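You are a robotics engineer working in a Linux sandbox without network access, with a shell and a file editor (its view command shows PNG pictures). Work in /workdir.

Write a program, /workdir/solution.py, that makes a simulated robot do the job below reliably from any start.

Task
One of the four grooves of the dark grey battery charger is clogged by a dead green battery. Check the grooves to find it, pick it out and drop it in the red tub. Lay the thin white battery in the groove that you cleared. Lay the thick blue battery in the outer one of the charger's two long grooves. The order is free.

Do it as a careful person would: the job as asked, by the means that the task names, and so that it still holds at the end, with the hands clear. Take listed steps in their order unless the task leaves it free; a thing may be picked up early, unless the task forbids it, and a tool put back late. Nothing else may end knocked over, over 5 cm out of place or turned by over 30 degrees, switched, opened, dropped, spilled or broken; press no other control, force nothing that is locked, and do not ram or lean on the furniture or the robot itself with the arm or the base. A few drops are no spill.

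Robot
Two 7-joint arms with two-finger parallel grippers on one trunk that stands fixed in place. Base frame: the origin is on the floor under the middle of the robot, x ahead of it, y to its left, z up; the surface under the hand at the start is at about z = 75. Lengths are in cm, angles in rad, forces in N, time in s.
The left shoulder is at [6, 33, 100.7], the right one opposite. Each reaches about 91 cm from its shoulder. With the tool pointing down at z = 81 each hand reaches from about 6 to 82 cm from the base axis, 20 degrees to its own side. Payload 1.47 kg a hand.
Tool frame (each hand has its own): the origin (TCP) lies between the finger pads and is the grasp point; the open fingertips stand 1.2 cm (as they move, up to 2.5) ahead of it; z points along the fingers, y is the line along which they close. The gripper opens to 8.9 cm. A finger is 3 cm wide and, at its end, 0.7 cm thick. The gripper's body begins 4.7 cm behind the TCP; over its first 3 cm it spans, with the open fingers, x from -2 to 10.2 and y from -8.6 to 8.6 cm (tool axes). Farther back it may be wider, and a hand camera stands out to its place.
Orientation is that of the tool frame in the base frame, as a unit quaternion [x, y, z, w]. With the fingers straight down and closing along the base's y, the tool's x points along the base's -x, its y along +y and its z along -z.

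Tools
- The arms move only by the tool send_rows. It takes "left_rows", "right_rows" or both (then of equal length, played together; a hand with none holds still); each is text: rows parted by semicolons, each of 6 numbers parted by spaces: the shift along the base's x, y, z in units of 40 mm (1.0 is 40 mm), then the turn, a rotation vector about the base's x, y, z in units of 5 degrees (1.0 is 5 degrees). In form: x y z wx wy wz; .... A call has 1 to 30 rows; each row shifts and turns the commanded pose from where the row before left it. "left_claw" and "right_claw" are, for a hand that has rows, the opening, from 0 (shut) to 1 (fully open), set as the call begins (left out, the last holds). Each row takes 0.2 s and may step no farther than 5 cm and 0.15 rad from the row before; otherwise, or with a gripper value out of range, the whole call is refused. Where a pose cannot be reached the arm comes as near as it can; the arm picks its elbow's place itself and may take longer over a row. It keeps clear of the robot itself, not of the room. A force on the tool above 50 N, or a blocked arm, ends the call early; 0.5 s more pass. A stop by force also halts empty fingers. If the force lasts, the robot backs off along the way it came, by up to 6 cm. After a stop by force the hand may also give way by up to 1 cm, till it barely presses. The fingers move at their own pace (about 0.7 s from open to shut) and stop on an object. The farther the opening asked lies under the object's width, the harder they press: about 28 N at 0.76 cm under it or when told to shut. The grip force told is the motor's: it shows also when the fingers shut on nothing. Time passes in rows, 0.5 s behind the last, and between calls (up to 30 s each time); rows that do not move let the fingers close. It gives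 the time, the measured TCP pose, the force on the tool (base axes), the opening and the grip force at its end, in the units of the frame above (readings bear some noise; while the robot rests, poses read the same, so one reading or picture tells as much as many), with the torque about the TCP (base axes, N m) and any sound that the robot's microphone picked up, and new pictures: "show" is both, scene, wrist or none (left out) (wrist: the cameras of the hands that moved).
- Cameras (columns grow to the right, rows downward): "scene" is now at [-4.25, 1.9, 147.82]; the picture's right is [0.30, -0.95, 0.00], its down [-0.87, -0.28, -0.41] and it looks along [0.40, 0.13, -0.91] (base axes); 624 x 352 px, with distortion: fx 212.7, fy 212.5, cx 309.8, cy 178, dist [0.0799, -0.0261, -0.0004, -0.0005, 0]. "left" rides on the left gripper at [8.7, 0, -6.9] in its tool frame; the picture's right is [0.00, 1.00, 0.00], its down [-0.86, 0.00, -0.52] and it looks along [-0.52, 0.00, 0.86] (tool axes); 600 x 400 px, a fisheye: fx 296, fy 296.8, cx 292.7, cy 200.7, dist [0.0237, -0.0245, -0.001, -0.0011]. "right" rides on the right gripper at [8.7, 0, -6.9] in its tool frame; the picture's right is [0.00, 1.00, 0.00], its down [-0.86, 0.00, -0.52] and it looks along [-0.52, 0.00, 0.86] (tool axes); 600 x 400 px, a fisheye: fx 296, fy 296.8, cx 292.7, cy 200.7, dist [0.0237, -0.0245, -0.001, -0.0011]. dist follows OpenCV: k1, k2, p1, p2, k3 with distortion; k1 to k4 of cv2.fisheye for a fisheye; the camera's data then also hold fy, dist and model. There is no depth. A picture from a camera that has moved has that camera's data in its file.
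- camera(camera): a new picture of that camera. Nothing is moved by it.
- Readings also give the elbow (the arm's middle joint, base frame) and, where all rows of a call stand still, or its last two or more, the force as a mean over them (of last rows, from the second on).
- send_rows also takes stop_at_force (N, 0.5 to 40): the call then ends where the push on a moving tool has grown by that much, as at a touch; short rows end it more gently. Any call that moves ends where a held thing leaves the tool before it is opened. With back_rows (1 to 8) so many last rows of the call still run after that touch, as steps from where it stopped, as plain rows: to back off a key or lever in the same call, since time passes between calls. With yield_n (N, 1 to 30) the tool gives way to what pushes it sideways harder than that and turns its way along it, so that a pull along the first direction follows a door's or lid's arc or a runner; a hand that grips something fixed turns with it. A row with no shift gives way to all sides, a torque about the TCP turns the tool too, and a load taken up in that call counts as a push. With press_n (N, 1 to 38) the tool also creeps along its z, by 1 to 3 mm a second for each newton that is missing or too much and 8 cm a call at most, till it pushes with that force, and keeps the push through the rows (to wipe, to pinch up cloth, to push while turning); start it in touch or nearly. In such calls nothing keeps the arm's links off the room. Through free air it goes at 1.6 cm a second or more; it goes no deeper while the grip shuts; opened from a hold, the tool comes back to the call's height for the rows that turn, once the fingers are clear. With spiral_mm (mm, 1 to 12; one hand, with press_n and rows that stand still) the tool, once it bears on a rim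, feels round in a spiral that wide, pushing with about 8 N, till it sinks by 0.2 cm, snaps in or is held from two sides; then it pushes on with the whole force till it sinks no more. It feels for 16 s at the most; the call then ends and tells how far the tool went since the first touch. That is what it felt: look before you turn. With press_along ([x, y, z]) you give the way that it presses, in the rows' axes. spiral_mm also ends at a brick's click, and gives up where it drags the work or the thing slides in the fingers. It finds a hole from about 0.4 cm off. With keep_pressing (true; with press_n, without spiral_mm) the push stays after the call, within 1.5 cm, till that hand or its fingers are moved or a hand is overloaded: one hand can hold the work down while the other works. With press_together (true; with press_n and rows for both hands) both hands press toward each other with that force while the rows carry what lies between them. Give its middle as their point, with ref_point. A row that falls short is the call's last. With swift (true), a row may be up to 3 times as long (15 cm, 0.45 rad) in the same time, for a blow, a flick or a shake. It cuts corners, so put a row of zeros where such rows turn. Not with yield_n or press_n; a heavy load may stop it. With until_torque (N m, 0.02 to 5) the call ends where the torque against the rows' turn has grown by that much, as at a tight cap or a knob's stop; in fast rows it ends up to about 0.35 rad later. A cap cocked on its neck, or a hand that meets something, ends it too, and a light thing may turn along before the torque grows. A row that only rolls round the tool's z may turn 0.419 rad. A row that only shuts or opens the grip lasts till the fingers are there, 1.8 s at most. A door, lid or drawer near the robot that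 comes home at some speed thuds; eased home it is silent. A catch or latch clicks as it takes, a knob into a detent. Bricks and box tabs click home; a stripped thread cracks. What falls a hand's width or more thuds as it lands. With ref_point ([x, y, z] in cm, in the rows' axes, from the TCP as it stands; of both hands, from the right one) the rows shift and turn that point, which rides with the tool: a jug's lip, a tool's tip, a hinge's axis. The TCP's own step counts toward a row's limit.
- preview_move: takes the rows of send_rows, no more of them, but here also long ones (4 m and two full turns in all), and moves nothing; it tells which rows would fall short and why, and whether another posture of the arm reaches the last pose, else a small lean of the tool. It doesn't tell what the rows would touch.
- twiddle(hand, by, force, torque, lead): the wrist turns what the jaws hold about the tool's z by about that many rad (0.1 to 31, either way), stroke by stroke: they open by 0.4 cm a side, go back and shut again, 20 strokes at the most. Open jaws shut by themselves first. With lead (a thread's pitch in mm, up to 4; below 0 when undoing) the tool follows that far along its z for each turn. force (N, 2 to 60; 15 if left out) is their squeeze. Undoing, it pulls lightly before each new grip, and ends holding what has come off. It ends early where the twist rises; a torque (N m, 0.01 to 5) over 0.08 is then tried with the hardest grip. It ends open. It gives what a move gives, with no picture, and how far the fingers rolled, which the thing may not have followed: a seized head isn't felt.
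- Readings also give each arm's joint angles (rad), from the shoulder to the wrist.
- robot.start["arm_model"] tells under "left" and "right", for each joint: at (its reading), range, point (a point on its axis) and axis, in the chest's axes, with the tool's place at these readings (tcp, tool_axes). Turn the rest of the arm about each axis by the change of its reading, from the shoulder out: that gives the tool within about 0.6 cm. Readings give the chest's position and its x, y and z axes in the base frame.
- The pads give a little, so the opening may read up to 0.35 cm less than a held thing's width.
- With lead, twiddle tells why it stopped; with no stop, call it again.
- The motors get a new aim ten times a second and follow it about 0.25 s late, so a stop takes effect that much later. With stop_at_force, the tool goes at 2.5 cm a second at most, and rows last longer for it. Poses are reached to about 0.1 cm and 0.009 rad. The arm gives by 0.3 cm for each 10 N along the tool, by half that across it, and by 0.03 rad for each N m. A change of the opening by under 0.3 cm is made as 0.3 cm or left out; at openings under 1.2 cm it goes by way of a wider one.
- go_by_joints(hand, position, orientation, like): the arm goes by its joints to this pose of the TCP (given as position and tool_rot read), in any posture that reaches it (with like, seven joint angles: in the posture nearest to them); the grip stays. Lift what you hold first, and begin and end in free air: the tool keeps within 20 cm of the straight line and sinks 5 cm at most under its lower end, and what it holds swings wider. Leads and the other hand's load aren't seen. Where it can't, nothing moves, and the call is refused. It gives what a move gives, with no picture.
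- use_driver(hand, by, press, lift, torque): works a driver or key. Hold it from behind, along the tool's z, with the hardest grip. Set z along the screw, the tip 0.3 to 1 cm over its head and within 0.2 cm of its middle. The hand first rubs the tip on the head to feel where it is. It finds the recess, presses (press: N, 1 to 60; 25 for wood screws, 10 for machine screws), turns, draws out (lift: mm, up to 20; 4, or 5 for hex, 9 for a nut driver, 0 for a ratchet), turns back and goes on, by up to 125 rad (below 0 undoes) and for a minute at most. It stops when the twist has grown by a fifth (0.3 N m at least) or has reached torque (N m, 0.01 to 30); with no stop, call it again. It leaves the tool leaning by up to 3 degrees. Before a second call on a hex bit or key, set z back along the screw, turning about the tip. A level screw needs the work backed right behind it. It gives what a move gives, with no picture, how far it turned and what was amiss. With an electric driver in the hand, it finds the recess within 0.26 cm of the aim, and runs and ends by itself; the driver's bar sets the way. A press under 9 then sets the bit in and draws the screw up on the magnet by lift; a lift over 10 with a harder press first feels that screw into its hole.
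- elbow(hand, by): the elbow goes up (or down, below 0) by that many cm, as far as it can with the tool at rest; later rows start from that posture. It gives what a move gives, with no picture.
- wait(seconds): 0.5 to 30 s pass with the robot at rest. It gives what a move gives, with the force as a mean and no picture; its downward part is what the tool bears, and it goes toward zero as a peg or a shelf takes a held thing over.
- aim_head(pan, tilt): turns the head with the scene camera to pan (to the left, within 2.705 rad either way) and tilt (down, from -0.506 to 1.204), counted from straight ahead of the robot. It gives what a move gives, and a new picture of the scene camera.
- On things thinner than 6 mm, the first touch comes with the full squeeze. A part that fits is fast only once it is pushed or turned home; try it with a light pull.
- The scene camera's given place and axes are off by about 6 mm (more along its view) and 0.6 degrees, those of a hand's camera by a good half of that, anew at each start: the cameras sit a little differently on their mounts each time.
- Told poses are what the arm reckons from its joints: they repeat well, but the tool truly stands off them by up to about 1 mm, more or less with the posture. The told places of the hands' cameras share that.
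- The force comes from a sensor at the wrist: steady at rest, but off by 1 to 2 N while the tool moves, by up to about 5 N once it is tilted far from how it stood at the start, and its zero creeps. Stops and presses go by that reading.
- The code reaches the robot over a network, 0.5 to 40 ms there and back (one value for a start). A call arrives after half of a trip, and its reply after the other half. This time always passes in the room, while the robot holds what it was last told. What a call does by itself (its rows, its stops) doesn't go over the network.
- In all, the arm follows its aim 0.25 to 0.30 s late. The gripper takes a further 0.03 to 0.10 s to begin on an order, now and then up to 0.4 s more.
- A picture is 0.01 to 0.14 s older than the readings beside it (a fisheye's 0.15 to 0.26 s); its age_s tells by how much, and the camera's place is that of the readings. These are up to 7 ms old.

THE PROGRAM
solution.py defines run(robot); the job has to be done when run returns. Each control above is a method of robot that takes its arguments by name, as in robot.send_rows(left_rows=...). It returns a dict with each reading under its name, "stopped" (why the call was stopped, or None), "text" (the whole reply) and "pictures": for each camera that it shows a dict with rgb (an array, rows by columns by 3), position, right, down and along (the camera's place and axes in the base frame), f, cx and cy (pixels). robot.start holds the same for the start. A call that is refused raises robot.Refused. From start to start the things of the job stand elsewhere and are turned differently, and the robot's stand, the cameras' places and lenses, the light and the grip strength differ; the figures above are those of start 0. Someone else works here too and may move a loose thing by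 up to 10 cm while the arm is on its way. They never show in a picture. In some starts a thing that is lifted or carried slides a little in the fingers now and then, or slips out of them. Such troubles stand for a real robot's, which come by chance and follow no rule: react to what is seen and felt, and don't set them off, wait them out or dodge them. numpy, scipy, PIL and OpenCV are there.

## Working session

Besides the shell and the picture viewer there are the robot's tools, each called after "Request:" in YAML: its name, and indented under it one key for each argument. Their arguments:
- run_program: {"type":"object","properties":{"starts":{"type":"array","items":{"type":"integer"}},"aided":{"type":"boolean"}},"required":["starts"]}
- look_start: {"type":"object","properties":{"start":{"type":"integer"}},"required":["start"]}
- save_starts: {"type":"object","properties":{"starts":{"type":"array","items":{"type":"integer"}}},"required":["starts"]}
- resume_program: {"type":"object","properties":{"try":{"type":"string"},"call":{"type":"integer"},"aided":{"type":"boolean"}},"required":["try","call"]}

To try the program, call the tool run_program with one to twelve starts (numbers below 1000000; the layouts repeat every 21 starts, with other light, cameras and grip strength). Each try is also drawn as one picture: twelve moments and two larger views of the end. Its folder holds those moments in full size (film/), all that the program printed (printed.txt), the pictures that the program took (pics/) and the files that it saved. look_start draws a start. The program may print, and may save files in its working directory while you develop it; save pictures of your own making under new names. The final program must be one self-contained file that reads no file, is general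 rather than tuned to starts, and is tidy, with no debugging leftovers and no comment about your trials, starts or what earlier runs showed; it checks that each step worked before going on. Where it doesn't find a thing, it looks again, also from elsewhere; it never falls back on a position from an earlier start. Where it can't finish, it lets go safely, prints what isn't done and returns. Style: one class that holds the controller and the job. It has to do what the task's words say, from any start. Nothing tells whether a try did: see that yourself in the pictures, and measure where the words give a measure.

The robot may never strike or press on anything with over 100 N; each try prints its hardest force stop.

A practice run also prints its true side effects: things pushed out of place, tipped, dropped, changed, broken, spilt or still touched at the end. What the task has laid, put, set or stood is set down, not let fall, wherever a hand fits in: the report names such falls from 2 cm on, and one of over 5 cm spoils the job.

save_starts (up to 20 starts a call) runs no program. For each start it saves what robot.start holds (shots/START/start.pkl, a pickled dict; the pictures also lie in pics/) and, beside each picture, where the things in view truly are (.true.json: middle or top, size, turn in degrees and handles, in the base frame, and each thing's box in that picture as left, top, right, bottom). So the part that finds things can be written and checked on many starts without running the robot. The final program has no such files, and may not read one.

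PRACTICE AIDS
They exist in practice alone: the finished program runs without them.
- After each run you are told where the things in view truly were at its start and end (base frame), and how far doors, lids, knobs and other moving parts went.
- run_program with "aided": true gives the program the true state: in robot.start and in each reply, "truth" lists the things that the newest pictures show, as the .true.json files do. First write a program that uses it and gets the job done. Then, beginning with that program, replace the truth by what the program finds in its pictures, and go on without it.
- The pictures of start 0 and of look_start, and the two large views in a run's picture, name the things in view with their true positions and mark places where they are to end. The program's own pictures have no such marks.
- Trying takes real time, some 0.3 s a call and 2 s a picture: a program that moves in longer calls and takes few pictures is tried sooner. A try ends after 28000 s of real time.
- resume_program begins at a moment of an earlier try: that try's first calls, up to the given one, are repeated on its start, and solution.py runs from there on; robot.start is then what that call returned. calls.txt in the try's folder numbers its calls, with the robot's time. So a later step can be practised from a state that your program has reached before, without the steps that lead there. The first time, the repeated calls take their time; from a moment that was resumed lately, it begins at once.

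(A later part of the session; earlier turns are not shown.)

```bash
cd /workdir && wc -l solution.py && cat solution.py | head -520
```

```text
928 solution.py
"""Clears the clogged groove of a battery charger and lays two batteries in the charger.

The right arm does the work and finds everything with its hand camera. Lengths are in cm, angles
in degrees. A thing's pose is (x, y, z, yaw), a battery's (x, y, z, yaw, tilt), its yaw pointing
to its plus end. The hand's yaw points away from its camera, and its pitch raises the camera.
"""
import math
from collections import namedtuple

import cv2
import numpy as np
from scipy.optimize import least_squares
from scipy.spatial.transform import Rotation

UP = np.array([0.0, 0.0, 1.0])

# The robot. The camera's offset and the fingertips' reach beyond the TCP are in the tool frame;
# the mount's spread is how far the camera may sit off its told place (cm, degrees).
SHOULDER = np.array([6.0, -33.0])
CAMERA_OFFSET = np.array([8.7, 0.0, -6.9])
MOUNT_SPREAD = np.array([0.25, 0.25, 0.55, 0.25, 0.25, 0.25])
ROW_UNITS = (4.0, 4.0, 4.0, 5.0, 5.0, 5.0)
MAX_ROWS = 30
FULL_OPENING = 8.9
TIP_OPEN, TIP_SHUT = 2.5, 2.4
LEFT_REST = (22.0, 62.0, 112.0)
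RIGHT_REST = (45.0, -20.0, 105.0)
REST_POSTURE = (-0.3, 0.4, 0.8, 1.8, -0.3, 1.2, -1.0)
NOMINAL_TABLE = 75.0
SURVEY_POINTS = ((45, -8), (38, 20), (35, -28), (62, 15), (65, -22), (28, -3), (30, 38))

# Heights above the table: fingertips in free travel, and a carried battery.
TRAVEL_H, CARRY_H = 8.2, 4.8

TUB_SIDE, TUB_H = 9.5, 7.0

# sleeve: the coloured length; bite: how far the fingertips reach below the axis, if they can;
# plus_print: the stretch, counted from the middle, that bears print on the plus half only.
Battery = namedtuple("Battery", "colour length diameter sleeve bite plus_print")
GREEN = Battery("green", 4.45, 1.05, 3.85, 0.4, (1.2, 1.8))
WHITE = Battery("white", 4.45, 1.05, 4.3, 0.6, (1.2, 1.8))
BLUE = Battery("blue", 6.5, 1.65, 5.85, 0.45, (0.6, 2.6))

# The charger in its own frame: u along the grooves toward their plus ends, v to the left,
# h above the table. rim, plate: h of a groove's rim and of the top of its spring plate;
# mark: half the size of the plus sign on its floor; bite: the deepest bite that gets a battery
# past the plate before the fingertips meet the rim.
Groove = namedtuple("Groove", "v width length rim plate mark bite")
GROOVES = (*(Groove(v, 1.3, 4.45, 2.53, 2.77, 0.33, 0.25) for v in (-5.7, -2.2)),
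           *(Groove(v, 1.9, 6.5, 2.95, 3.38, 0.5, 0.45) for v in (1.7, 5.7)))
OUTER_LONG_GROOVE = GROOVES[3]
CHARGER_HALF = (6.6, 7.9)
PLUS_U = 5.53
FLOOR_H, DECK_H = 1.8, 2.5
BARE_DECK, BETWEEN_SHORT_GROOVES = (-1.5, -4.0), (3.3, -3.95)
DISPLAY_U, DISPLAY_V = (-5.23, -3.14), 7.29

View = namedtuple("View", "rgb origin axes focal centre dist")


# Geometry

def heading(yaw, tilt=0.0):
    yaw, tilt = math.radians(yaw), math.radians(tilt)
    return np.array([math.cos(yaw), math.sin(yaw), 0.0]) * math.cos(tilt) + UP * math.sin(tilt)


def wrap(angle, around=0.0):
    return (angle - around + 180.0) % 360.0 - 180.0 + around


def attitude(yaw, pitch):
    return Rotation.from_euler("ZY", [yaw, pitch + 180.0], degrees=True)


def rows_text(rows):
    """Rows of shift (cm) and turn (degrees) as the robot takes them."""
    return ";".join(" ".join(f"{x:.5f}" for x in row) for row in np.divide(rows, ROW_UNITS))


def bearing(point):
    """Direction and horizontal distance of a point from the right shoulder."""
    dx, dy = np.asarray(point[:2]) - SHOULDER
    return math.degrees(math.atan2(dy, dx)), math.hypot(dx, dy)


def lean(point):
    """The outward pitch that the hand needs to reach a point on the table."""
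    return np.interp(bearing(point)[1], [69, 85], [0, 50])


def apart(a, b):
    return math.hypot(a[0] - b[0], a[1] - b[1])


def place(pose, u, v, h):
    """Base coordinates of points given along, to the left of and above a pose."""
    u, v, h = (np.asarray(a, float)[..., None] for a in (u, v, h))
    return np.asarray(pose[:3]) + u * heading(pose[3]) + v * heading(pose[3] + 90) + h * UP


def relative(pose, point):
    """The inverse of `place`, for one point."""
    return np.array([heading(pose[3]), heading(pose[3] + 90), UP]) @ (point[:3] - pose[:3])


def grid(half_u, half_v, step):
    return np.meshgrid(*(np.arange(-round(h / step), round(h / step) + 1) * step
                         for h in (half_u, half_v)), indexing="ij")


def box(u, v, half_u, half_v, blur):
    """A soft-edged rectangle around the origin: 1 inside, 0 outside."""
    return (np.clip(0.5 + (half_u - abs(u)) / blur, 0, 1)
            * np.clip(0.5 + (half_v - abs(v)) / blur, 0, 1))


# Pictures

def make_view(picture, mount):
    """A fisheye picture whose told place is corrected by `mount` (shift and turn, camera axes)."""
    axes = Rotation.from_matrix(np.array([picture[k] for k in ("right", "down", "along")]).T)
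    return View(picture["rgb"], picture["position"] + axes.apply(mount[:3]),
                (axes * Rotation.from_rotvec(mount[3:], degrees=True)).as_matrix(),
                np.array([picture["f"], picture["fy"]]), np.array([picture["cx"], picture["cy"]]),
                picture["dist"])


def project(view, points):
    q = (points - view.origin) @ view.axes
    radius = np.hypot(q[..., 0], q[..., 1]) + 1e-9
    angle = np.minimum(np.arctan2(radius, q[..., 2]), 1.4)
    bent = angle * np.polyval([*view.dist[3::-1], 1.0], angle * angle)
    return q[..., :2] * (bent / radius)[..., None] * view.focal + view.centre


def sample(view, points):
    """Colours at a 2-d array of points; black outside the picture."""
    pixels = project(view, points).astype(np.float32)
    return cv2.remap(view.rgb.astype(np.float32), pixels, None, cv2.INTER_LINEAR)


def likeness(colours, colour, table_colour):
    """How much pixels look like a named colour, 0 to 1; the table's colour evens out the light."""
    r, g, b = np.moveaxis(np.log((colours + 6) / (table_colour + 6)), -1, 0)
    value, low, high = {"white": (np.minimum(b - 0.4 * r, r + 0.5), 0.0, 0.4),
                        "blue": (b - g, 0.35, 0.9),
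                        "green": (g - (r + b) / 2, 0.1, 0.4),
                        "red": (r - g, 0.45, 0.85)}[colour]
    return np.clip((value - low) / (high - low), 0, 1).astype(np.float32)


def best_match(image, template):
    """Correlation and (row, column) offset from the image's middle of a template's best place."""
    scores = cv2.matchTemplate(image.astype(np.float32), template.astype(np.float32),
                               cv2.TM_CCOEFF_NORMED)
    at = np.array(np.unravel_index(np.argmax(scores), scores.shape))
    return scores[tuple(at)], at - (np.array(scores.shape) - 1) / 2


# Seeing the charger

def charger_sketch(u, v):
    """The charger's rough brightness from above, on a table of brightness 1."""
    def patch(near, far, middle, half_width):
        return box(u - (near + far) / 2, v - middle, (far - near) / 2, half_width, 0.3)

    body, display, label = (-7.0, 6.3, 0, 7.8), (*DISPLAY_U, 0, DISPLAY_V), (-6.2, -5.7, 0, 6)
    shade = 1 - 0.48 * patch(*body) + 0.23 * patch(*display) + 0.4 * patch(*label)
    for g in GROOVES:
        start = PLUS_U - g.length - 1.1
        hollow = (start, 6.3, g.v, g.width / 2 + 0.15)
        print_on_floor = (start + 0.8, 4.8, g.v, 0.35)
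        word = (-4.6, -4.0, g.v, 1.3)
        shade += 0.3 * (patch(*print_on_floor) - patch(*hollow)) + 0.5 * patch(*word)
    return shade


def sketch_matches(view, around, reach, turns, half_size, step):
    """For each turn, correlation and pose of the sketch's best place near a pose; best first."""
    u, v = grid(*np.add(half_size, reach), step)
    image = np.log(sample(view, place(around, u, v, DECK_H - 0.2)).max(-1) + 10)
    u, v = grid(*half_size, step)
    found = []
    for turn in turns:
        c, s, _ = heading(turn)
        score, at = best_match(image, np.log(charger_sketch(c * u + s * v, c * v - s * u) + 0.1))
        found.append((score, np.array([*place(around, *(at * step), 0), wrap(around[3] + turn)])))
    return sorted(found, key=lambda f: -f[0])


def match_charger(view, pose):
    """Correlation and pose of the best match of the charger's grooves and display near a pose."""
    inside = np.subtract(CHARGER_HALF, 0.4)
    return sketch_matches(view, pose, 2.0, np.arange(-6, 7, 1.5), inside, 0.1)[0]


def spot_charger(view, around):
    """Like `match_charger`, but for a charger anywhere in a wide area, turned any way."""
    rough = sketch_matches(view, around, 28, range(-180, 180, 5), (7, 7), 0.25)
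    return max((match_charger(view, pose) for _, pose in rough[:5]), key=lambda f: f[0])


def charger_marks(step):
    """The charger's landmarks: (u, v), a template, and the groove that holds the mark."""
    for g in GROOVES:
        u, v = grid(1.4 * g.mark, 1.25 * g.mark, step)
        stroke = 0.22 * g.mark
        plus = np.maximum(box(u, v, g.mark, stroke, 0.1), box(u, v, stroke, g.mark, 0.1))
        yield (5.4 - 1.3 * g.mark, g.v), plus, g
        if g.length > 5:
            u, v = grid(0.5, 0.65, step)
            yield (0.14, g.v), box(u, v, 0.22, 0.42, 0.1), g
    u, v = grid(0.45, 0.45, step)
    for side_u, edge_u in zip((-1, 1), DISPLAY_U):
        for side_v in (-1, 1):
            outside = np.maximum(side_u * u, side_v * v)
            corner = np.interp(outside, [-0.05, 0.05, 0.14, 0.24], [1, 0, 0, 0.45])
            yield (edge_u, side_v * DISPLAY_V), corner, None


def sight_marks(view, pose, reach):
    """The landmarks seen within `reach` of where `pose` puts them: rows of u, v, column, row."""
    step = 0.025
    seen = []
    for mark, template, groove in charger_marks(step):
        if groove:
            _, aside, above = relative(pose, view.origin) - (*mark, FLOOR_H)
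            hidden = abs(aside) / above * (groove.rim - FLOOR_H)
            if hidden > groove.width / 2 - 0.7 * groove.mark:
                continue
        u, v = grid(*((np.array(template.shape) - 1) / 2 * step + reach), step)
        patch = sample(view, place(pose, mark[0] + u, mark[1] + v, FLOOR_H)).mean(-1)
        score, at = best_match(np.log(patch + 10), template)
        if score > 0.57 and abs(at * step).max() < reach - step:
            seen.append([*mark, *project(view, place(pose, *(mark + at * step), FLOOR_H))])
    return np.reshape(seen, (-1, 4))


def fit_charger(pictures, pose, mount, spread):
    """Fits the charger's pose to its landmarks, and the camera's mount within `spread`.

    Returns the pose, the mount and the least number of landmarks that agree in a picture.
    """
    def unpack(x):
        return np.array([x[0], x[1], pose[2], x[2]]), mount + x[3:] * spread

    def misses(x):
        new_pose, new_mount = unpack(x)
        return [project(make_view(p, new_mount), place(new_pose, *m[:, :2].T, FLOOR_H)) - m[:, 2:]
                for p, m in zip(pictures, marks)]

    def solve(x):
        return least_squares(lambda x: np.append(np.concatenate(misses(x)), 0.5 * x[3:]), x,
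                             loss="soft_l1", f_scale=0.7).x

    def first_sight(view):
        matched = match_charger(view, pose)[1]
        return max((sight_marks(view, guess, 0.5) for guess in (pose, matched)), key=len)

    marks = [first_sight(make_view(p, mount)) for p in pictures]
    x = solve(np.array([pose[0], pose[1], pose[3], *np.zeros(6)]))
    marks = [sight_marks(make_view(p, unpack(x)[1]), unpack(x)[0], 0.3) for p in pictures]
    x = solve(x)
    return *unpack(x), min(np.sum(np.hypot(*m.T) < 2.0) for m in misses(x))


# Seeing the tub and the batteries

def spot_tub(view, around, reach, table_colour):
    """The pose of the largest red footprint, and whether it has the tub's size; or None."""
    step = 0.2
    u, v = grid(reach, reach, step)
    red = [likeness(sample(view, place(around, u, v, h)), "red", table_colour) > 0.5
           for h in (0.4, TUB_H - 0.2)]
    solid = [cv2.morphologyEx(r.astype(np.uint8), cv2.MORPH_CLOSE, np.ones((15, 15))) for r in red]
    outlines, _ = cv2.findContours(solid[0] & solid[1], cv2.RETR_EXTERNAL, cv2.CHAIN_APPROX_SIMPLE)
    outline = max(outlines, key=cv2.contourArea, default=None)
    if outline is None or cv2.contourArea(outline) * step ** 2 < 12:
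        return None
    (column, row), sides, angle = cv2.minAreaRect(outline)
    middle = place(around, u[0, 0] + row * step, v[0, 0] + column * step, 0)
    whole = abs(np.multiply(sides, step) - TUB_SIDE).max() < 1.3
    return np.array([*middle, around[3] - angle]), whole


def spot_bars(view, battery, around, reach, table_colour):
    """Contrast and pose of bars of the battery's colour and size, the clearest first."""
    step = 0.15
    u, v = grid(reach, reach, step)
    half_u, half_v = round(battery.sleeve / 2 / step), round(battery.diameter / 2 / step)
    margin = 4
    found = []
    for yaw in range(0, 180, 10):
        frame = (*around[:3], yaw)
        image = likeness(sample(view, place(frame, u, v, 0)), battery.colour, table_colour)
        halves = cv2.blur(image, (2 * half_v - 1, half_u | 1))
        sides = cv2.blur(image, (3, 2 * half_u + 1))
        ends = cv2.blur(image, (2 * half_v + 1, 3))
        inside = np.minimum(*(np.roll(halves, s * (half_u // 2), 0) for s in (-1, 1)))
        outside = np.max([np.roll(sides, s * (half_v + margin), 1) for s in (-1, 1)]
                         + [np.roll(ends, s * (half_u + margin), 0) for s in (-1, 1)], 0)
        score = cv2.blur(inside - outside, (3, 3))
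        at = np.unravel_index(np.argmax(score), score.shape)
        found.append((score[at], np.array([*place(frame, u[at], v[at], 0), yaw, 0.0])))
    found.sort(key=lambda f: -f[0])
    return [(contrast, pose) for k, (contrast, pose) in enumerate(found)
            if contrast > 0.2 and all(apart(pose, other) > 2 for _, other in found[:k])]


def sleeve_mask(view, points, battery, pose, blur):
    """1 where the line of sight to a point meets the battery's sleeve, else 0, with soft edges."""
    sight = points - view.origin
    sight /= np.linalg.norm(sight, axis=-1, keepdims=True)
    axis, radius = heading(*pose[3:]), battery.diameter / 2
    across = np.cross(sight, axis)
    sine = np.linalg.norm(across, axis=-1)
    offset = view.origin - pose[:3]
    aside = across @ offset / sine
    bulge = np.sqrt(np.maximum(radius ** 2 - aside ** 2, 0))
    along = (np.cross(across, sight) @ offset / sine - (sight @ axis) * bulge) / sine
    return box(along, aside, battery.sleeve / 2, radius, blur)


def fit_battery(views, battery, pose, table_colour):
    """The battery's pose that fits the views best, and its least correlation with them.

    Height and tilt are fitted only from more than one view.
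    """
    def standard(a):
        return (a - a.mean()).ravel() / (a.std() * math.sqrt(a.size) + 1e-6)

    def misses(x):
        return [standard(sleeve_mask(view, points, battery, pose + x * free, blur)) - image
                for view, image in zip(views, images)]

    several = len(views) > 1
    free = np.array([1, 1, several, 20, 20 * several])
    u, v = grid(battery.length / 2 + 1.0, battery.diameter / 2 + 0.8, 0.08)
    for blur in (0.6, 0.25, 0.15):
        points = place(pose, u, v, 0)
        images = [standard(likeness(sample(view, points), battery.colour, table_colour))
                  for view in views]
        x = least_squares(lambda x: np.append(misses(x), 0.03 * x), np.zeros(5), max_nfev=15).x
        worst = min(1 - miss @ miss / 2 for miss in misses(x))
        pose = pose + x * free
    return pose, worst


def spot_battery(view, battery, around, reach, table_colour):
    """The likeliest pose of the battery within `reach` of a pose, and how sure it is, 0 to 1."""
    found = []
    for contrast, pose in spot_bars(view, battery, around, reach, table_colour)[:4]:
        pose, fit = fit_battery([view], battery, pose, table_colour)
        found.append((pose, min(fit, contrast + 0.35)))
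    return max(found, key=lambda f: f[1], default=(None, 0.0))


def plus_print_ratio(view, battery, pose):
    """How much more print the battery shows toward its yaw than toward its other end."""
    near, far = battery.plus_print
    u, v = grid((far - near) / 2, 0.3 * battery.diameter, 0.05)
    top = np.sqrt(battery.diameter ** 2 / 4 - v ** 2)
    detail = []
    for side in (1, -1):
        along = u + side * (near + far) / 2
        points = place(pose, along, v, top + along * heading(*pose[3:])[2])
        patch = cv2.GaussianBlur(np.log(sample(view, points).mean(-1) + 10), None, 1.5)
        detail.append(np.diff(patch, axis=0).std(0).mean())
    return detail[0] / (detail[1] + 1e-9)


class ChargerJob:
    """The controller and the job. A step that fails raises RuntimeError and is tried anew."""

    def __init__(self, robot):
        self.robot = robot
        self.reading = robot.start
        self.troubles = (RuntimeError, robot.Refused)
        self.mount = np.zeros(6)
        self.table = NOMINAL_TABLE
        self.table_colour = None
        self.charger = None
        self.tub = None
        self.grooves = {BLUE: OUTER_LONG_GROOVE}
        self.last_seen = {}
        self.held = None
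        self.hold = None
        self.hold_turn = 0

    # The arm

    def hand(self):
        """Position, yaw and pitch of the hand; the yaw counts the wrist's full turns."""
        position = np.array(self.reading["right_position"])
        turn = Rotation.from_quat(self.reading["right_tool_rot"]) * attitude(0, 0).inv()
        yaw, pitch, _ = turn.as_euler("ZYX", degrees=True)
        wrist = math.degrees(self.reading["right_joint angles"][6])
        return position, wrap(yaw, bearing(position)[0] - 180 - wrist), pitch

    def tip_height(self):
        return self.hand()[0][2] - TIP_OPEN - self.table

    @staticmethod
    def reachable_yaw(yaw, point):
        """That yaw, in the turn of the wrist that reaches it at a point."""
        return wrap(yaw, bearing(point)[0] - 155)

    def send(self, rows, **options):
        """Plays rows of shift and turn; True if a guard's touch ended them."""
        self.reading = self.robot.send_rows(right_rows=rows_text(rows), **options)
        if self.held and self.reading["right_grip_width"] < self.held.diameter - 0.4:
            self.note_hand_empty()
            raise RuntimeError("it slipped out of the fingers")
        if self.reading["stopped"] and "stop_at_force" not in options:
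            raise RuntimeError(f"the arm was stopped: {self.reading['stopped']}")
        return bool(self.reading["stopped"])

    def move(self, position, yaw=None, pitch=None, step=None, must_arrive=True, **options):
        """Moves the hand in a straight line; True if a guard's touch ended the move."""
        _, start_yaw, start_pitch = self.hand()
        goal = np.array([*position, start_yaw if yaw is None else yaw,
                         start_pitch if pitch is None else pitch])
        step = step or (2.0 if self.held else 3.0)
        for _ in range(6):
            start = np.hstack(self.hand())
            way = goal - start
            count = math.ceil(max(1, np.linalg.norm(way[:3]) / step, math.hypot(*way[3:]) / 7.5))
            turns = [Rotation.from_quat(self.reading["right_tool_rot"])]
            turns += [attitude(*(start + way * k / count)[3:]) for k in range(1, count + 1)]
            rows = [[*way[:3] / count, *(b * a.inv()).as_rotvec(degrees=True)]
                    for a, b in zip(turns, turns[1:])]
            if self.send((rows + [np.zeros(6)] * 2)[:MAX_ROWS], **options):
                return True
            left = abs(goal - np.hstack(self.hand()))
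            arrived = left[:3].max() < 0.2 and left[3:].max() < 1.5
            if arrived or ("stop_at_force" in options and count <= MAX_ROWS):
                return False
        if must_arrive:
            raise RuntimeError("the arm cannot reach its place")
        return False

    def lift(self, rise, **options):
        return self.move(self.hand()[0] + rise * UP, **options)

    def touch_down(self, depth, force):
        """Lowers the hand slowly by `depth` at most; True if it met something."""
        return self.lift(-depth, step=0.1, stop_at_force=force)

    def rise_to(self, height):
        """Raises the fingertips to a height above the table, unless they are above it."""
        rise = height - self.tip_height()
        if rise > 0.2:
            self.lift(rise, step=1.0, must_arrive=False)

    def open_to(self, width):
        self.send([np.zeros(6)] * 5, right_claw=width / FULL_OPENING)

    def park_left_arm(self):
        way = np.subtract(LEFT_REST, self.reading["left_position"])
        self.reading = self.robot.send_rows(left_rows=rows_text([[*way / 20, 0, 0, 0]] * 20))

    def go_to_rest(self):
        """Takes the right hand up and away, in a posture that leaves all joints room."""
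        self.rise_to(22)
        self.reading = self.robot.go_by_joints(
            hand="right", position=list(RIGHT_REST), like=list(REST_POSTURE),
            orientation=attitude(-90, 0).as_quat().tolist())

    # Looking

    def picture(self):
        return self.robot.camera(camera="right")["pictures"]["right"]

    def view(self):
        return make_view(self.picture(), self.mount)

    def on_table(self, point, height=0.0):
        return np.array([point[0], point[1], self.table + height, 0.0])

    def look_down_on(self, point, distance):
        """A view of a place on the table, from straight above where the arm reaches so far."""
        direction, reach = bearing(point)
        yaw = direction - np.interp(reach, [30, 55], [70, 180])
        pitch = np.interp(reach, [75, 95], [22, 50])
        target = CAMERA_OFFSET + distance * heading(180, 90 - 22)
        position = self.on_table(point)[:3] - attitude(yaw, pitch).apply(target)
        position[2] = max(position[2], self.table + TRAVEL_H + 3.0)
        self.rise_to(TRAVEL_H)
        self.move(position, yaw, pitch, must_arrive=False)
        return self.view()

    def survey(self, first, distance=34):
        """Views of the table, beginning where a thing was last seen, each with its middle."""
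        for point in ([] if first is None else [first]) + list(SURVEY_POINTS):
            view = self.look_down_on(point, distance)
            if self.table_colour is None:
                self.table_colour = np.median(view.rgb[20:200, 120:480].reshape(-1, 3), 0)
            yield view, self.on_table(point)

    def find_charger(self):
        """Finds the charger roughly; returns the view that shows it best."""
        sightings = []
        for view, middle in self.survey(self.charger):
            sightings.append((*spot_charger(view, middle), view))
            if sightings[-1][0] > 0.7:
                break
        score, pose, view = max(sightings, key=lambda s: s[0])
        if score < 0.55:
            raise RuntimeError("the charger is not to be seen")
        self.charger = pose
        return view

    def sight_charger(self):
        """Measures the charger's pose from where the hand is; False if it is not seen there."""
        pose, _, marks = fit_charger([self.picture()], self.charger, self.mount, 0)
        if marks >= 4:
            self.charger = pose
        return marks >= 4
```

```bash
cd /workdir && sed -n 520,930p solution.py
```

```text
    def hover_over_charger(self, u, v, height, turn, pitch):
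        point = place(self.charger, u, v, height)
        self.move(point, self.reachable_yaw(self.charger[3] + turn, point), pitch)

    def check_charger(self):
        """Measures the charger's pose anew, and looks for it if it has been moved."""
        for _ in range(3):
            self.rise_to(TRAVEL_H)
            self.hover_over_charger(-3, 0, 13, -180, 10)
            if self.sight_charger():
                return
            self.find_charger()
        raise RuntimeError("the charger's landmarks are not to be seen")

    def find_tub(self):
        """Finds the tub, and ends with the hand above it."""
        def rough_places():
            if self.tub is not None:
                yield self.tub
            for view, middle in self.survey(self.tub):
                found = spot_tub(view, middle, 35, self.table_colour)
                if found:
                    yield found[0]

        for point in rough_places():
            for _ in range(3):
                view = self.look_down_on(point, 23)
                found = spot_tub(view, self.on_table(point), 20, self.table_colour)
                if not found:
                    break
                pose, whole = found
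                if whole and apart(pose, point) < 2.5:
                    self.tub = pose
                    return
                point = pose
        raise RuntimeError("the tub is not to be seen")

    def groove_under(self, point):
        u, v, _ = relative(self.charger, point)
        return next((g for g in GROOVES if abs(v - g.v) < g.width / 2 + 0.9
                     and PLUS_U - g.length - 1.3 < u < CHARGER_HALF[0]), None)

    def resting_height(self, battery, point):
        on_charger = (abs(relative(self.charger, point)[:2]) < CHARGER_HALF).all()
        return battery.diameter / 2 + (DECK_H - 0.3 if on_charger else 0.0)

    def inspect(self, battery, point):
        """The battery's pose and the view from above that shows it, if it lies near a point."""
        for _ in range(3):
            view = self.look_down_on(point, 21)
            around = self.on_table(point, self.resting_height(battery, point))
            pose, sureness = spot_battery(view, battery, around, 13, self.table_colour)
            if sureness < 0.55:
                return None
            if apart(pose, point) < 3:
                return (pose, view) if sureness > 0.72 else None
            point = pose
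        return None

    def find(self, battery):
        """The battery's pose and a view of it from above."""
        def likely_places():
            if battery in self.last_seen:
                yield self.last_seen[battery]
            for view, middle in self.survey(self.last_seen.get(battery)):
                around = self.on_table(middle, battery.diameter / 2)
                pose, sureness = spot_battery(view, battery, around, 28, self.table_colour)
                if sureness > 0.55:
                    yield pose

        for point in likely_places():
            found = self.inspect(battery, point)
            if found:
                pose, view = found
                earlier_yaw = self.last_seen.get(battery, pose)[3]
                pose[3] = wrap(2 * pose[3], 2 * earlier_yaw) / 2
                if plus_print_ratio(view, battery, pose) < 0.5:
                    pose[3] += 180
                self.last_seen[battery] = pose
                return pose, view
        raise RuntimeError("it is not to be seen")

    # Getting ready

    def prepare(self):
        """Finds the charger and its clogged groove, calibrates the camera and finds the tub."""
        self.park_left_arm()
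        self.go_to_rest()
        self.open_to(0)
        view = self.find_charger()
        if WHITE not in self.grooves:
            self.check_grooves(view)
        self.calibrate()
        self.find_tub()

    def check_grooves(self, view):
        """Notes the groove in which the green battery lies: the white one is to go there."""
        around = place(self.charger, 2, 0, DECK_H + GREEN.diameter / 2)
        pose, sureness = spot_battery(view, GREEN, around, 14, self.table_colour)
        if sureness < 0.6 or not self.groove_under(pose):
            pose, _ = self.find(GREEN)
        self.last_seen[GREEN] = pose
        self.grooves[WHITE] = min((g for g in GROOVES if g.length == WHITE.length),
                                  key=lambda g: abs(relative(self.charger, pose)[1] - g.v))

    def calibrate(self):
        """Fits the camera's mount to views of the charger from all sides, and feels its height."""
        pictures = []
        for station in ((3, -5, 13, 0, 5), (3, 5, 13, 0, 5), (1, -3, 13, -90, 10),
                        (-2, 5, 16, -180, 20), (-3, -5, 13, -180, 10)):
            self.hover_over_charger(*station)
            pictures.append(self.picture())
        charger, mount, marks = fit_charger(pictures, self.charger, np.zeros(6), MOUNT_SPREAD)
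        if marks < 4:
            raise RuntimeError("the views of the charger do not agree")
        self.charger, self.mount = charger, mount
        self.hover_over_charger(*BARE_DECK, DECK_H + TIP_SHUT + 5, -90, 0)
        self.lift(-3.5, step=0.5, stop_at_force=3)
        if self.reading["stopped"] or not self.touch_down(3, 3):
            raise RuntimeError("the charger's top is not where it was seen")
        self.table = self.charger[2] = self.hand()[0][2] - TIP_SHUT - DECK_H
        self.charger, self.mount, _ = fit_charger(pictures, self.charger, np.zeros(6), MOUNT_SPREAD)
        self.rise_to(TRAVEL_H)

    # Handling a battery

    def lies_flat(self, battery, pose):
        return pose[2] - self.table < battery.diameter / 2 + 0.5

    def look_closely(self, battery, pose, view):
        """The battery's pose from that view and a second one, taken just above it."""
        for _ in range(2):
            self.hover_over(pose, pose[3], 0, battery.diameter + 1.4)
            if self.move(pose[:3] + 6.5 * UP, step=0.5, stop_at_force=4):
                raise RuntimeError("something is in the way above it")
            close_view = self.view()
            pose, fit = max((fit_battery([view, close_view], battery, pose + [0, 0, rise, 0, 0],
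                                         self.table_colour) for rise in (0, -1, 1, 2)),
                            key=lambda found: found[1])
            if fit < 0.7:
                raise RuntimeError("it is no longer where it was seen")
            if plus_print_ratio(close_view, battery, pose) > 0.5:
                break
            pose[3:] = pose[3] + 180, -pose[4]
        if self.lies_flat(battery, pose):
            pose[2], pose[4] = self.table + battery.diameter / 2, 0.0
        self.last_seen[battery] = pose
        return pose

    def hover_over(self, point, yaw, pitch, opening):
        self.rise_to(TRAVEL_H)
        tips = self.on_table(point, TRAVEL_H + 0.5 + pitch / 40)[:3]
        self.move(tips - attitude(yaw, pitch).apply([0, 0, TIP_OPEN]),
                  self.reachable_yaw(yaw, point), pitch, right_claw=opening / FULL_OPENING)

    def grip(self, battery, pose, turn=0, pitch=0.0, shift=0.0, margin=1.4):
        """Lowers the fingers astride the battery and shuts them; False if they find no room.

        turn: the hand's yaw against the battery's; shift: the battery's place across the pads.
        """
        span = battery.length if turn % 180 else battery.diameter
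        groove = self.groove_under(pose)
        room = pose[2] - self.table - groove.rim - 0.1 if groove else math.inf
        depth = min(battery.bite, room)
        yaw = pose[3] + turn
        tip = [shift, 0, np.interp(span, [2, 4.5, 6.5], [TIP_OPEN, 2.4, 2.0])]
        goal = pose[:3] - depth * UP - attitude(yaw, pitch).apply(tip)
        if turn or pitch:
            self.hover_over(pose, yaw, pitch, span + margin)
            if self.move(goal + 2.5 * UP, step=0.5, stop_at_force=3):
                return False
        else:
            self.move(goal + 2.5 * UP, wrap(yaw, self.hand()[1]), step=1.0,
                      right_claw=(span + margin) / FULL_OPENING)
        self.move(goal, step=0.15, stop_at_force=3)
        if self.hand()[0][2] - goal[2] > max(depth - 0.1, 0.15):
            return False
        self.open_to(0)
        if abs(self.reading["right_grip_width"] + 0.05 - span) > 0.25:
            self.open_to(min(self.reading["right_grip_width"] + 1.0, FULL_OPENING))
            raise RuntimeError("the fingers did not close on it")
        self.held, self.hold_turn = battery, turn
        self.note_hold(pose[:3])
        return True

    def note_hold(self, middle):
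        """Remembers where the battery's middle sits between the pads."""
        position, yaw, pitch = self.hand()
        self.hold = attitude(yaw, pitch).inv().apply(middle - position) * [1, 0, 1]

    def pick(self, battery, pose, view):
        """Lifts the battery; True if it is held as a groove needs it: level and by its middle."""
        if lean(pose):
            turn = 90 * round((bearing(pose)[0] - 180 - pose[3]) / 90)
            ways = [dict(turn=turn, pitch=lean(pose), shift=-1.2)]
        else:
            pose = self.look_closely(battery, pose, view)
            ways = [{}, dict(margin=0.6), dict(turn=90, shift=1.1), dict(turn=90, shift=-1.1)]
        way = next((w for w in ways if self.grip(battery, pose, **w)), None)
        if way is None:
            raise RuntimeError("the fingers cannot get down beside it")
        self.rise_to(max(CARRY_H, pose[2] - self.table + 2.5) - battery.bite)
        return "turn" not in way and self.lies_flat(battery, pose)

    def move_held(self, point, yaw=None, pitch=None, **options):
        """Moves the held battery's middle to a point."""
        _, hand_yaw, hand_pitch = self.hand()
        yaw, pitch = hand_yaw if yaw is None else yaw, hand_pitch if pitch is None else pitch
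        return self.move(point - attitude(yaw, pitch).apply(self.hold), yaw, pitch, **options)

    def carry(self, point, yaw, pitch=0.0):
        """Carries the held battery low over the table, but over the tub if that is near the way."""
        way = np.linspace(self.hand()[0], point[:3], 30)
        height = CARRY_H + pitch / 20
        if min(apart(p, self.tub) for p in way) < 11:
            height += TRAVEL_H + 1 - CARRY_H
        elif min(apart(p, self.charger) for p in way) < 10:
            height += 1
        self.rise_to(height - self.held.bite)
        self.move_held(self.on_table(point, height)[:3], self.reachable_yaw(yaw, point), pitch)

    def note_hand_empty(self):
        """Remembers where the battery left the fingers, and which way it pointed."""
        position, yaw, pitch = self.hand()
        middle = position + attitude(yaw, pitch).apply(self.hold)
        self.last_seen[self.held] = np.array([*middle, yaw - self.hold_turn, 0.0])
        self.held = None

    def release(self):
        self.note_hand_empty()
        self.open_to(self.reading["right_grip_width"] + 0.9)

    def set_down(self):
        """Lays the held battery on a free place of the table in front of the charger."""
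        def room(point):
            others = [apart(point, pose) for b, pose in self.last_seen.items() if b != self.held]
            return min(8, apart(point, self.tub) - 7, *others)

        places = [place(self.charger, -14, v, 0) for v in (-6, 0, -12, 6)]
        self.carry(max(places, key=room), *self.hand()[1:])
        self.let_go()

    def let_go(self):
        """Lowers the held battery onto whatever is beneath it and opens the fingers."""
        if not self.lift(min(0, 2.2 - self.tip_height()), step=0.5, stop_at_force=3):
            self.touch_down(2.8, 3)
        self.release()

    def recover(self):
        """Leaves the hand empty and in free air, whatever state a step has left it in."""
        for step, holding in ((self.set_down, True), (self.let_go, True), (self.go_to_rest, False)):
            try:
                if bool(self.held) == holding:
                    step()
            except self.troubles as trouble:
                print(f"While making room: {trouble}.")

    # The tub

    def is_in_tub(self, pose):
        return abs(relative(self.tub, pose)[:2]).max() < TUB_SIDE / 2

    def drop_in_tub(self):
        lay = self.last_seen[self.held]
        if self.groove_under(lay):
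            self.carry(place(self.charger, -10, relative(self.charger, lay)[1], 0), self.hand()[1])
        direction, reach = bearing(self.tub)
        way = self.tub[:3] - self.on_table(self.hand()[0])[:3]
        if np.linalg.norm(way) > 14 and reach < 80:
            self.carry(self.tub[:3] - 13 * way / np.linalg.norm(way), direction - 180)
        self.find_tub()
        pitch = lean(self.tub + [*3 * heading(direction), 0])
        self.move_held(place(self.tub, 0, 0, TRAVEL_H + 1.5), bearing(self.tub)[0] - 180, pitch)
        if (self.move_held(place(self.tub, 0, 0, 2.2 + pitch / 12), step=0.5, stop_at_force=3)
                and self.tip_height() > TUB_H - 2):
            raise RuntimeError("the hand met something on its way into the tub")
        self.release()
        self.rise_to(TRAVEL_H + 1)

    def discard(self, battery):
        """One try at getting a battery into the tub; True once it is seen to lie there."""
        pose, view = self.find(battery)
        if apart(pose, self.tub) < 17:
            self.find_tub()
            if self.is_in_tub(pose):
                return True
        self.pick(battery, pose, view)
        self.drop_in_tub()
        return False

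    # The grooves

    def is_in_groove(self, battery, pose):
        groove = self.grooves[battery]
        u, v, _ = relative(self.charger, pose)
        return abs(u - PLUS_U + groove.length / 2) < 0.5 and abs(v - groove.v) < 0.4

    def hover_over_groove(self, battery):
        """Brings the held battery above its groove, along the groove's own line, and takes aim."""
        groove, expected = self.grooves[battery], self.charger
        self.carry(place(expected, -10, groove.v, 0), expected[3])
        for back, rise in ((0, 1.5), (2, 3.5)):
            point = place(expected, PLUS_U - groove.length / 2 - back, groove.v, CARRY_H + rise)
            self.move_held(point, self.reachable_yaw(expected[3], point), 0)
            if self.sight_charger() and apart(self.charger, expected) < 1:
                return
        raise RuntimeError("the charger is no longer in its place")

    def grip_anew(self, bite, yaw):
        """Rests the held battery on the charger's deck to take it with a shallower bite."""
        rest = place(self.charger, *BETWEEN_SHORT_GROOVES, DECK_H + self.held.diameter / 2)
        self.move_held(rest + 1.0 * UP, yaw, 0.0, step=0.5)
        if not self.touch_down(1.6, 2.5):
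            raise RuntimeError("the charger's top is not where it was seen")
        self.open_to(self.held.diameter + 0.6)
        self.hold[2] = TIP_OPEN - bite
        self.move_held(rest)
        self.open_to(0)
        self.note_hold(rest)
        self.lift(1.3, step=0.5)

    def slide(self, shift, force, turn=0.0, **options):
        """Slides along the grooves and pitches, pressing down; returns the fingertips' height."""
        row = np.append(shift * heading(self.charger[3]), turn * heading(self.charger[3] + 90)) / 3
        self.send([row] * 3 + [np.zeros(6)] * 2, press_n=force, **options)
        return self.tip_height()

    def insert(self, battery):
        """Sets the battery on the spring plate and slides it along until both ends sink in."""
        groove = self.grooves[battery]
        self.hover_over_groove(battery)
        yaw = wrap(self.charger[3], self.hand()[1])
        if battery.bite > groove.bite:
            self.grip_anew(groove.bite, yaw)
        point = place(self.charger, PLUS_U - groove.length / 2 - 0.45, groove.v,
                      groove.rim + battery.diameter / 2 + 1.3)
        self.move_held(point + 0.3 * UP, yaw, 2.0, step=0.5)
        self.move_held(point, yaw, 2.0)
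        if not self.touch_down(1.9, 2.5):
            raise RuntimeError("the groove is not where it was seen")
        on_plate = max(self.tip_height(), groove.plate + battery.diameter / 2 - groove.bite - 0.22)
        for _ in range(15):
            sinking = self.slide(0.07, 4) < on_plate - 0.13
            if sinking and self.slide(0, 9) < groove.rim + 0.3:
                break
        else:
            raise RuntimeError("it did not sink into the groove")
        # Dipping the minus end takes it past the plate's slanted top, which would push it out.
        self.slide(-0.05, 9, turn=-3.0, ref_point=attitude(yaw, 2.0).apply(self.hold).tolist())
        self.release()
        self.rise_to(CARRY_H + 0.5)

    def press_home(self, battery):
        """Presses on the battery in its groove; True if it then lies on the groove's floor."""
        groove = self.grooves[battery]
        seated = FLOOR_H + battery.diameter + TIP_SHUT
        middle = PLUS_U - groove.length / 2
        self.rise_to(CARRY_H + 0.5)
        self.open_to(0)
        self.hover_over_charger(middle, groove.v, seated + 3, 0, 0)
        self.hover_over_charger(middle, groove.v, seated + 1.8, 0, 0)
        pressed = self.touch_down(2.2, 2.5) and -0.35 < self.slide(0, 10) + TIP_OPEN - seated < 0.15
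        self.rise_to(CARRY_H + 0.5)
        return pressed

    def load(self, battery):
        """One try at laying a battery in its groove; True once it is seen and felt to lie there."""
        self.check_charger()
        pose, view = self.find(battery)
        if self.is_in_groove(battery, pose):
            if self.press_home(battery):
                return True
            pose, view = self.find(battery)
        if self.pick(battery, pose, view):
            self.insert(battery)
        else:
            self.recover()
        return False

    # The job

    def persist(self, name, step, tries):
        """Repeats a step until it reports success; False if it never does."""
        for _ in range(tries):
            try:
                if step() is not False:
                    return True
            except self.troubles as trouble:
                print(f"{name}: {trouble}.")
                self.recover()
        return False

    def run(self):
        if not self.persist("Getting ready", self.prepare, 4):
            print("Nothing is done: the charger, its dead battery or the tub was not found.")
            return
        if not self.persist("Green battery", lambda: self.discard(GREEN), 10):
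            print("Not done: the green battery is not in the tub.")
        for battery in (WHITE, BLUE):
            name = f"{battery.colour.title()} battery"
            clogged = self.groove_under(self.last_seen[GREEN]) == self.grooves[battery]
            if clogged or not self.persist(name, lambda: self.load(battery), 12):
                print(f"Not done: the {battery.colour} battery is not in its groove.")
        self.recover()


def run(robot):
    ChargerJob(robot).run()
```

```bash
cd /workdir && ls runs/032_start2034 runs/032_start2034/pics runs/032_start2034/film; sed -n 120,220p runs/032_start2034/calls.txt | tr '\n' '|'
```

```text
runs/032_start2034:
calls.txt
film
film.png
pics
printed.txt
solution.py

runs/032_start2034/film:
00_0s.png
01_21s.png
02_45s.png
03_66s.png
04_85s.png
05_109s.png
06_130s.png
07_162s.png
08_195s.png
09_229s.png
10_288s.png
11_337s.png

runs/032_start2034/pics:
000_left.json
000_left.png
000_right.json
000_right.png
000_scene.json
000_scene.png
006_right.json
006_right.png
009_right.json
009_right.png
011_right.json
011_right.png
014_right.json
014_right.png
016_right.json
016_right.png
019_right.json
019_right.png
027_right.json
027_right.png
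030_right.json
030_right.png
032_right.json
032_right.png
035_right.json
035_right.png
039_right.json
039_right.png
051_right.json
051_right.png
059_right.json
059_right.png
061_right.json
061_right.png
064_right.json
064_right.png
066_right.json
066_right.png
069_right.json
069_right.png
073_right.json
073_right.png
082_right.json
082_right.png
110_right.json
110_right.png
112_right.json
112_right.png
125_right.json
125_right.png
127_right.json
127_right.png
129_right.json
129_right.png
133_right.json
133_right.png
141_right.json
141_right.png
163_right.json
163_right.png
165_right.json
165_right.png
176_right.json
176_right.png
180_right.json
180_right.png
190_right.json
190_right.png
192_right.json
192_right.png
120 237.1 s send_rows|121 238.7 s send_rows|122 240.2 s send_rows|123 241.8 s send_rows|124 243.3 s send_rows|125 244.9 s send_rows|126 247.1 s send_rows|127 248.6 s send_rows|128 249.8 s send_rows|129 251.3 s send_rows|130 257.3 s send_rows|131 257.3 s camera|132 259.4 s send_rows|133 259.4 s camera|134 261.6 s send_rows|135 266.5 s send_rows|136 267.7 s send_rows|137 270.1 s send_rows|138 271.7 s send_rows|139 273.0 s send_rows|140 274.2 s send_rows|141 275.7 s send_rows|142 280.7 s send_rows|143 280.7 s camera|144 285.8 s send_rows|145 287.6 s send_rows|146 287.6 s camera|147 289.9 s send_rows|148 294.2 s send_rows|149 296.1 s send_rows|150 298.3 s send_rows|151 303.1 s send_rows|152 304.2 s send_rows|153 308.2 s go_by_joints|154 311.7 s send_rows|155 311.8 s camera|156 313.8 s send_rows|157 313.9 s camera|158 315.8 s send_rows|159 320.7 s send_rows|160 321.9 s send_rows|161 326.6 s send_rows|162 328.1 s send_rows|163 329.5 s send_rows|164 330.6 s send_rows|165 335.0 s send_rows|166 337.0 s go_by_joints|
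```

View /workdir/runs/032_start2034/film.png

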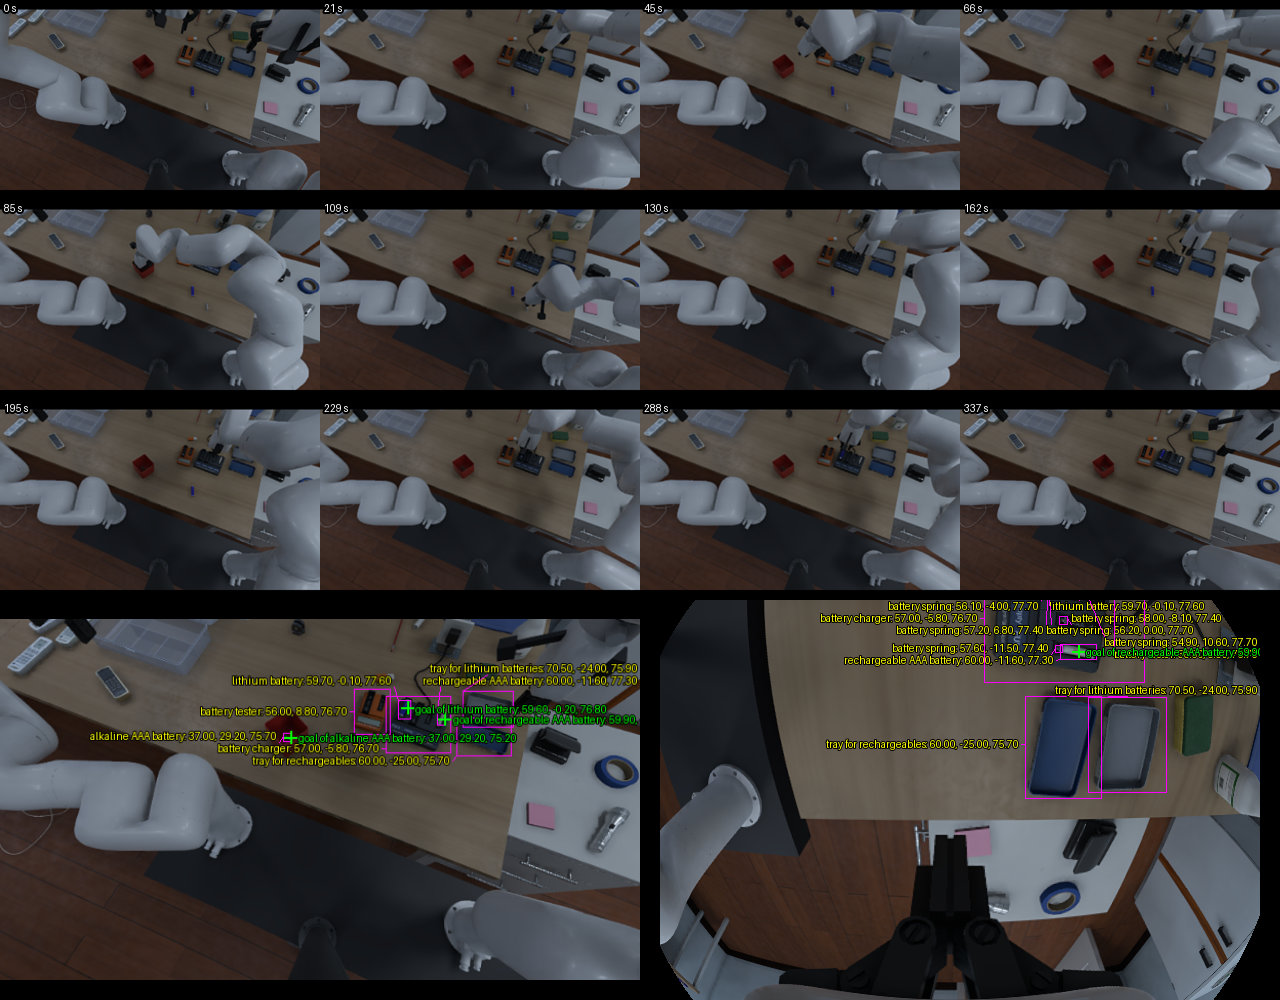

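```bash
cd /workdir && python3 -c "
from PIL import Image
fs=['163','165','176','180','190','192']
ims=[Image.open(f'runs/032_start2034/pics/{f}_right.png') for f in fs]
W,H=ims[0].size
m=Image.new('RGB',(W*3,H*2))
for i,im in enumerate(ims): m.paste(im,((i%3)*W,(i//3)*H))
m.save('/tmp/m2034.png')
"; ls dev; cat dev/tail.py
```

```text
ba.py
cam.py
corr0.npy
crop.py
exp1.py
exp10.py
exp11.py
exp2.py
exp3.py
exp4.py
exp5.py
exp6.py
exp7.py
exp8.py
exp9.py
hand.png
keys.py
lib.py
lib2.py
m_right.png
m_scene.png
main.py
main_v1.py
main_v2.py
main_v3.py
main_v4.py
main_v5.py
mont.py
o.png
o2.py
ortho.py
roll.png
show.py
summ.py
t_ba.py
t_cal.py
t_chg.py
t_chg2.py
t_chg3.py
t_chg4.py
t_chg5.py
t_chg6.py
t_chg7.py
t_chg8.py
t_col.py
t_false.py
t_fp.py
t_hand.py
t_marks.py
t_o.py
t_pol.py
t_roll.py
t_subj.py
t_v.py
tail.py
v1.png
v2.png
vis.py
zoom.py


# ---- development wrapper ----
import pickle, functools, traceback
NAMES={'green':'alkaline AAA battery','white':'rechargeable AAA battery','blue':'lithium battery'}
class Dev(ChargerJob):
    def __init__(s,robot):
        super().__init__(robot); s.T={}; s.n=0; s.f=open('log.txt','w'); s.stack=[]; s.note(robot.start); s.springs=[]
    def log(s,*a):
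        with np.printoptions(precision=2,suppress=True,linewidth=200): print('%6.1f'%s.reading['clock'],'/'.join(s.stack[-2:]),*a,file=s.f,flush=True)
    def note(s,r):
        for t in r.get('truth') or []:
            if 'yaw' in t and 'centre' in t: s.T[t['name']]=t
        s.springs=[t['now'] for t in r.get('truth') or [] if 'now' in t and abs(t['now'])>0.005]
    def picture(s):
        r=s.robot.camera(camera='right'); s.note(r); s.n+=1
        pickle.dump({'pic':r['pictures']['right'],'last':{k:v for k,v in s.reading.items() if k!='pictures'},'truth':r.get('truth'),'mount':s.mount,'table':s.table,'tc':s.table_colour,'charger':s.charger},open(f'{s.n:02d}_{s.stack[-1] if s.stack else ""}.pkl','wb'))
        return r['pictures']['right']
    def tp(s,c): t=s.T[NAMES[c]]; return np.array([*t['centre'],t['yaw'],t['tilt']])
    def tc(s): t=s.T['battery charger']; return np.array([*t['centre'][:2],75,t['yaw']+90])
    def state(s,b,snap=True):
        if 'truth' not in s.robot.start: return ''
        if snap: s.picture()
        p=s.tp(b.colour); return f'true uvh {np.round(relative(s.tc(),p),2)} yaw {wrap(p[3]-s.tc()[3]):.0f} tilt {p[4]} spr {s.springs} chg {s.tc()}'
def traced(name):
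    f=getattr(ChargerJob,name)
    def g(s,*a,**k):
        s.stack.append(name); aided='truth' in s.robot.start
        try:
            if name=='release' and s.stack[-2:-1]==['insert']: s.log('before release',s.reading['right_ft_force'],s.state(s.held))
            r=f(s,*a,**k)
            if name=='calibrate': s.log('table',s.table,'mount',s.mount,'charger',s.charger,s.charger-s.tc() if aided else '')
            elif name=='find': s.log(a[0].colour,r[0],r[0]-s.tp(a[0].colour) if aided else '')
            elif name=='pick': s.log(r,s.last_seen[a[0]],'hold',s.hold,s.reading['right_grip_width'],s.last_seen[a[0]]-s.tp(a[0].colour) if aided else '')
            elif name=='grip': s.log(r,k,'tips %.2f'%s.tip_height())
            elif name=='find_tub': s.log(s.tub)
            elif name=='sight_charger': s.log(r,s.charger,s.charger-s.tc() if aided else '')
            elif name=='hover_over_groove' and aided:
                p,y,pi=s.hand(); t=s.tp(a[0].colour); s.log('hold err',attitude(y,pi).inv().apply(t[:3]-p)-s.hold,'yaw',wrap(t[3]-y),'tilt',t[4],np.array(s.reading['right_joint angles']))
            elif name=='grip_anew' and aided:
                s.note(s.reading); p,y,pi=s.hand(); t=s.tp('white'); s.log('REGRIP hold',s.hold,'true',attitude(y,pi).inv().apply(t[:3]-p),s.reading['right_grip_width'])
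            elif name=='slide': s.log(a[0],a[1],'%.2f'%(r-(s.grooves[s.held].rim if s.held else 0)),s.reading['right_ft_force'],'Ty',s.reading['right_torque'][1],relative(s.charger,s.hand()[0]))
            elif name=='touch_down': s.log(r,'h %.2f'%(s.hand()[0][2]-s.table),s.reading['right_ft_force'])
            elif name in('insert','press_home'): s.log(r,s.state(a[0]))
            elif name in('discard','load','is_in_groove','set_down','recover','drop_in_tub'): s.log(r)
            return r
        except Exception as e:
            if not getattr(e,'seen',0): s.log('EXC',repr(e)[:200],np.hstack(s.hand()),np.array(s.reading['right_joint angles'])); e.seen=1
            raise
        finally: s.stack.pop()
    setattr(Dev,name,g)
for n in 'grip grip_anew is_in_groove calibrate find pick find_tub find_charger inspect sight_charger hover_over_groove slide touch_down insert press_home discard load set_down recover drop_in_tub release carry go_to_rest'.split(): traced(n)
def run(robot):
    d=Dev(robot); d.run(); print('t',d.reading['clock'],'pics',d.n)
```

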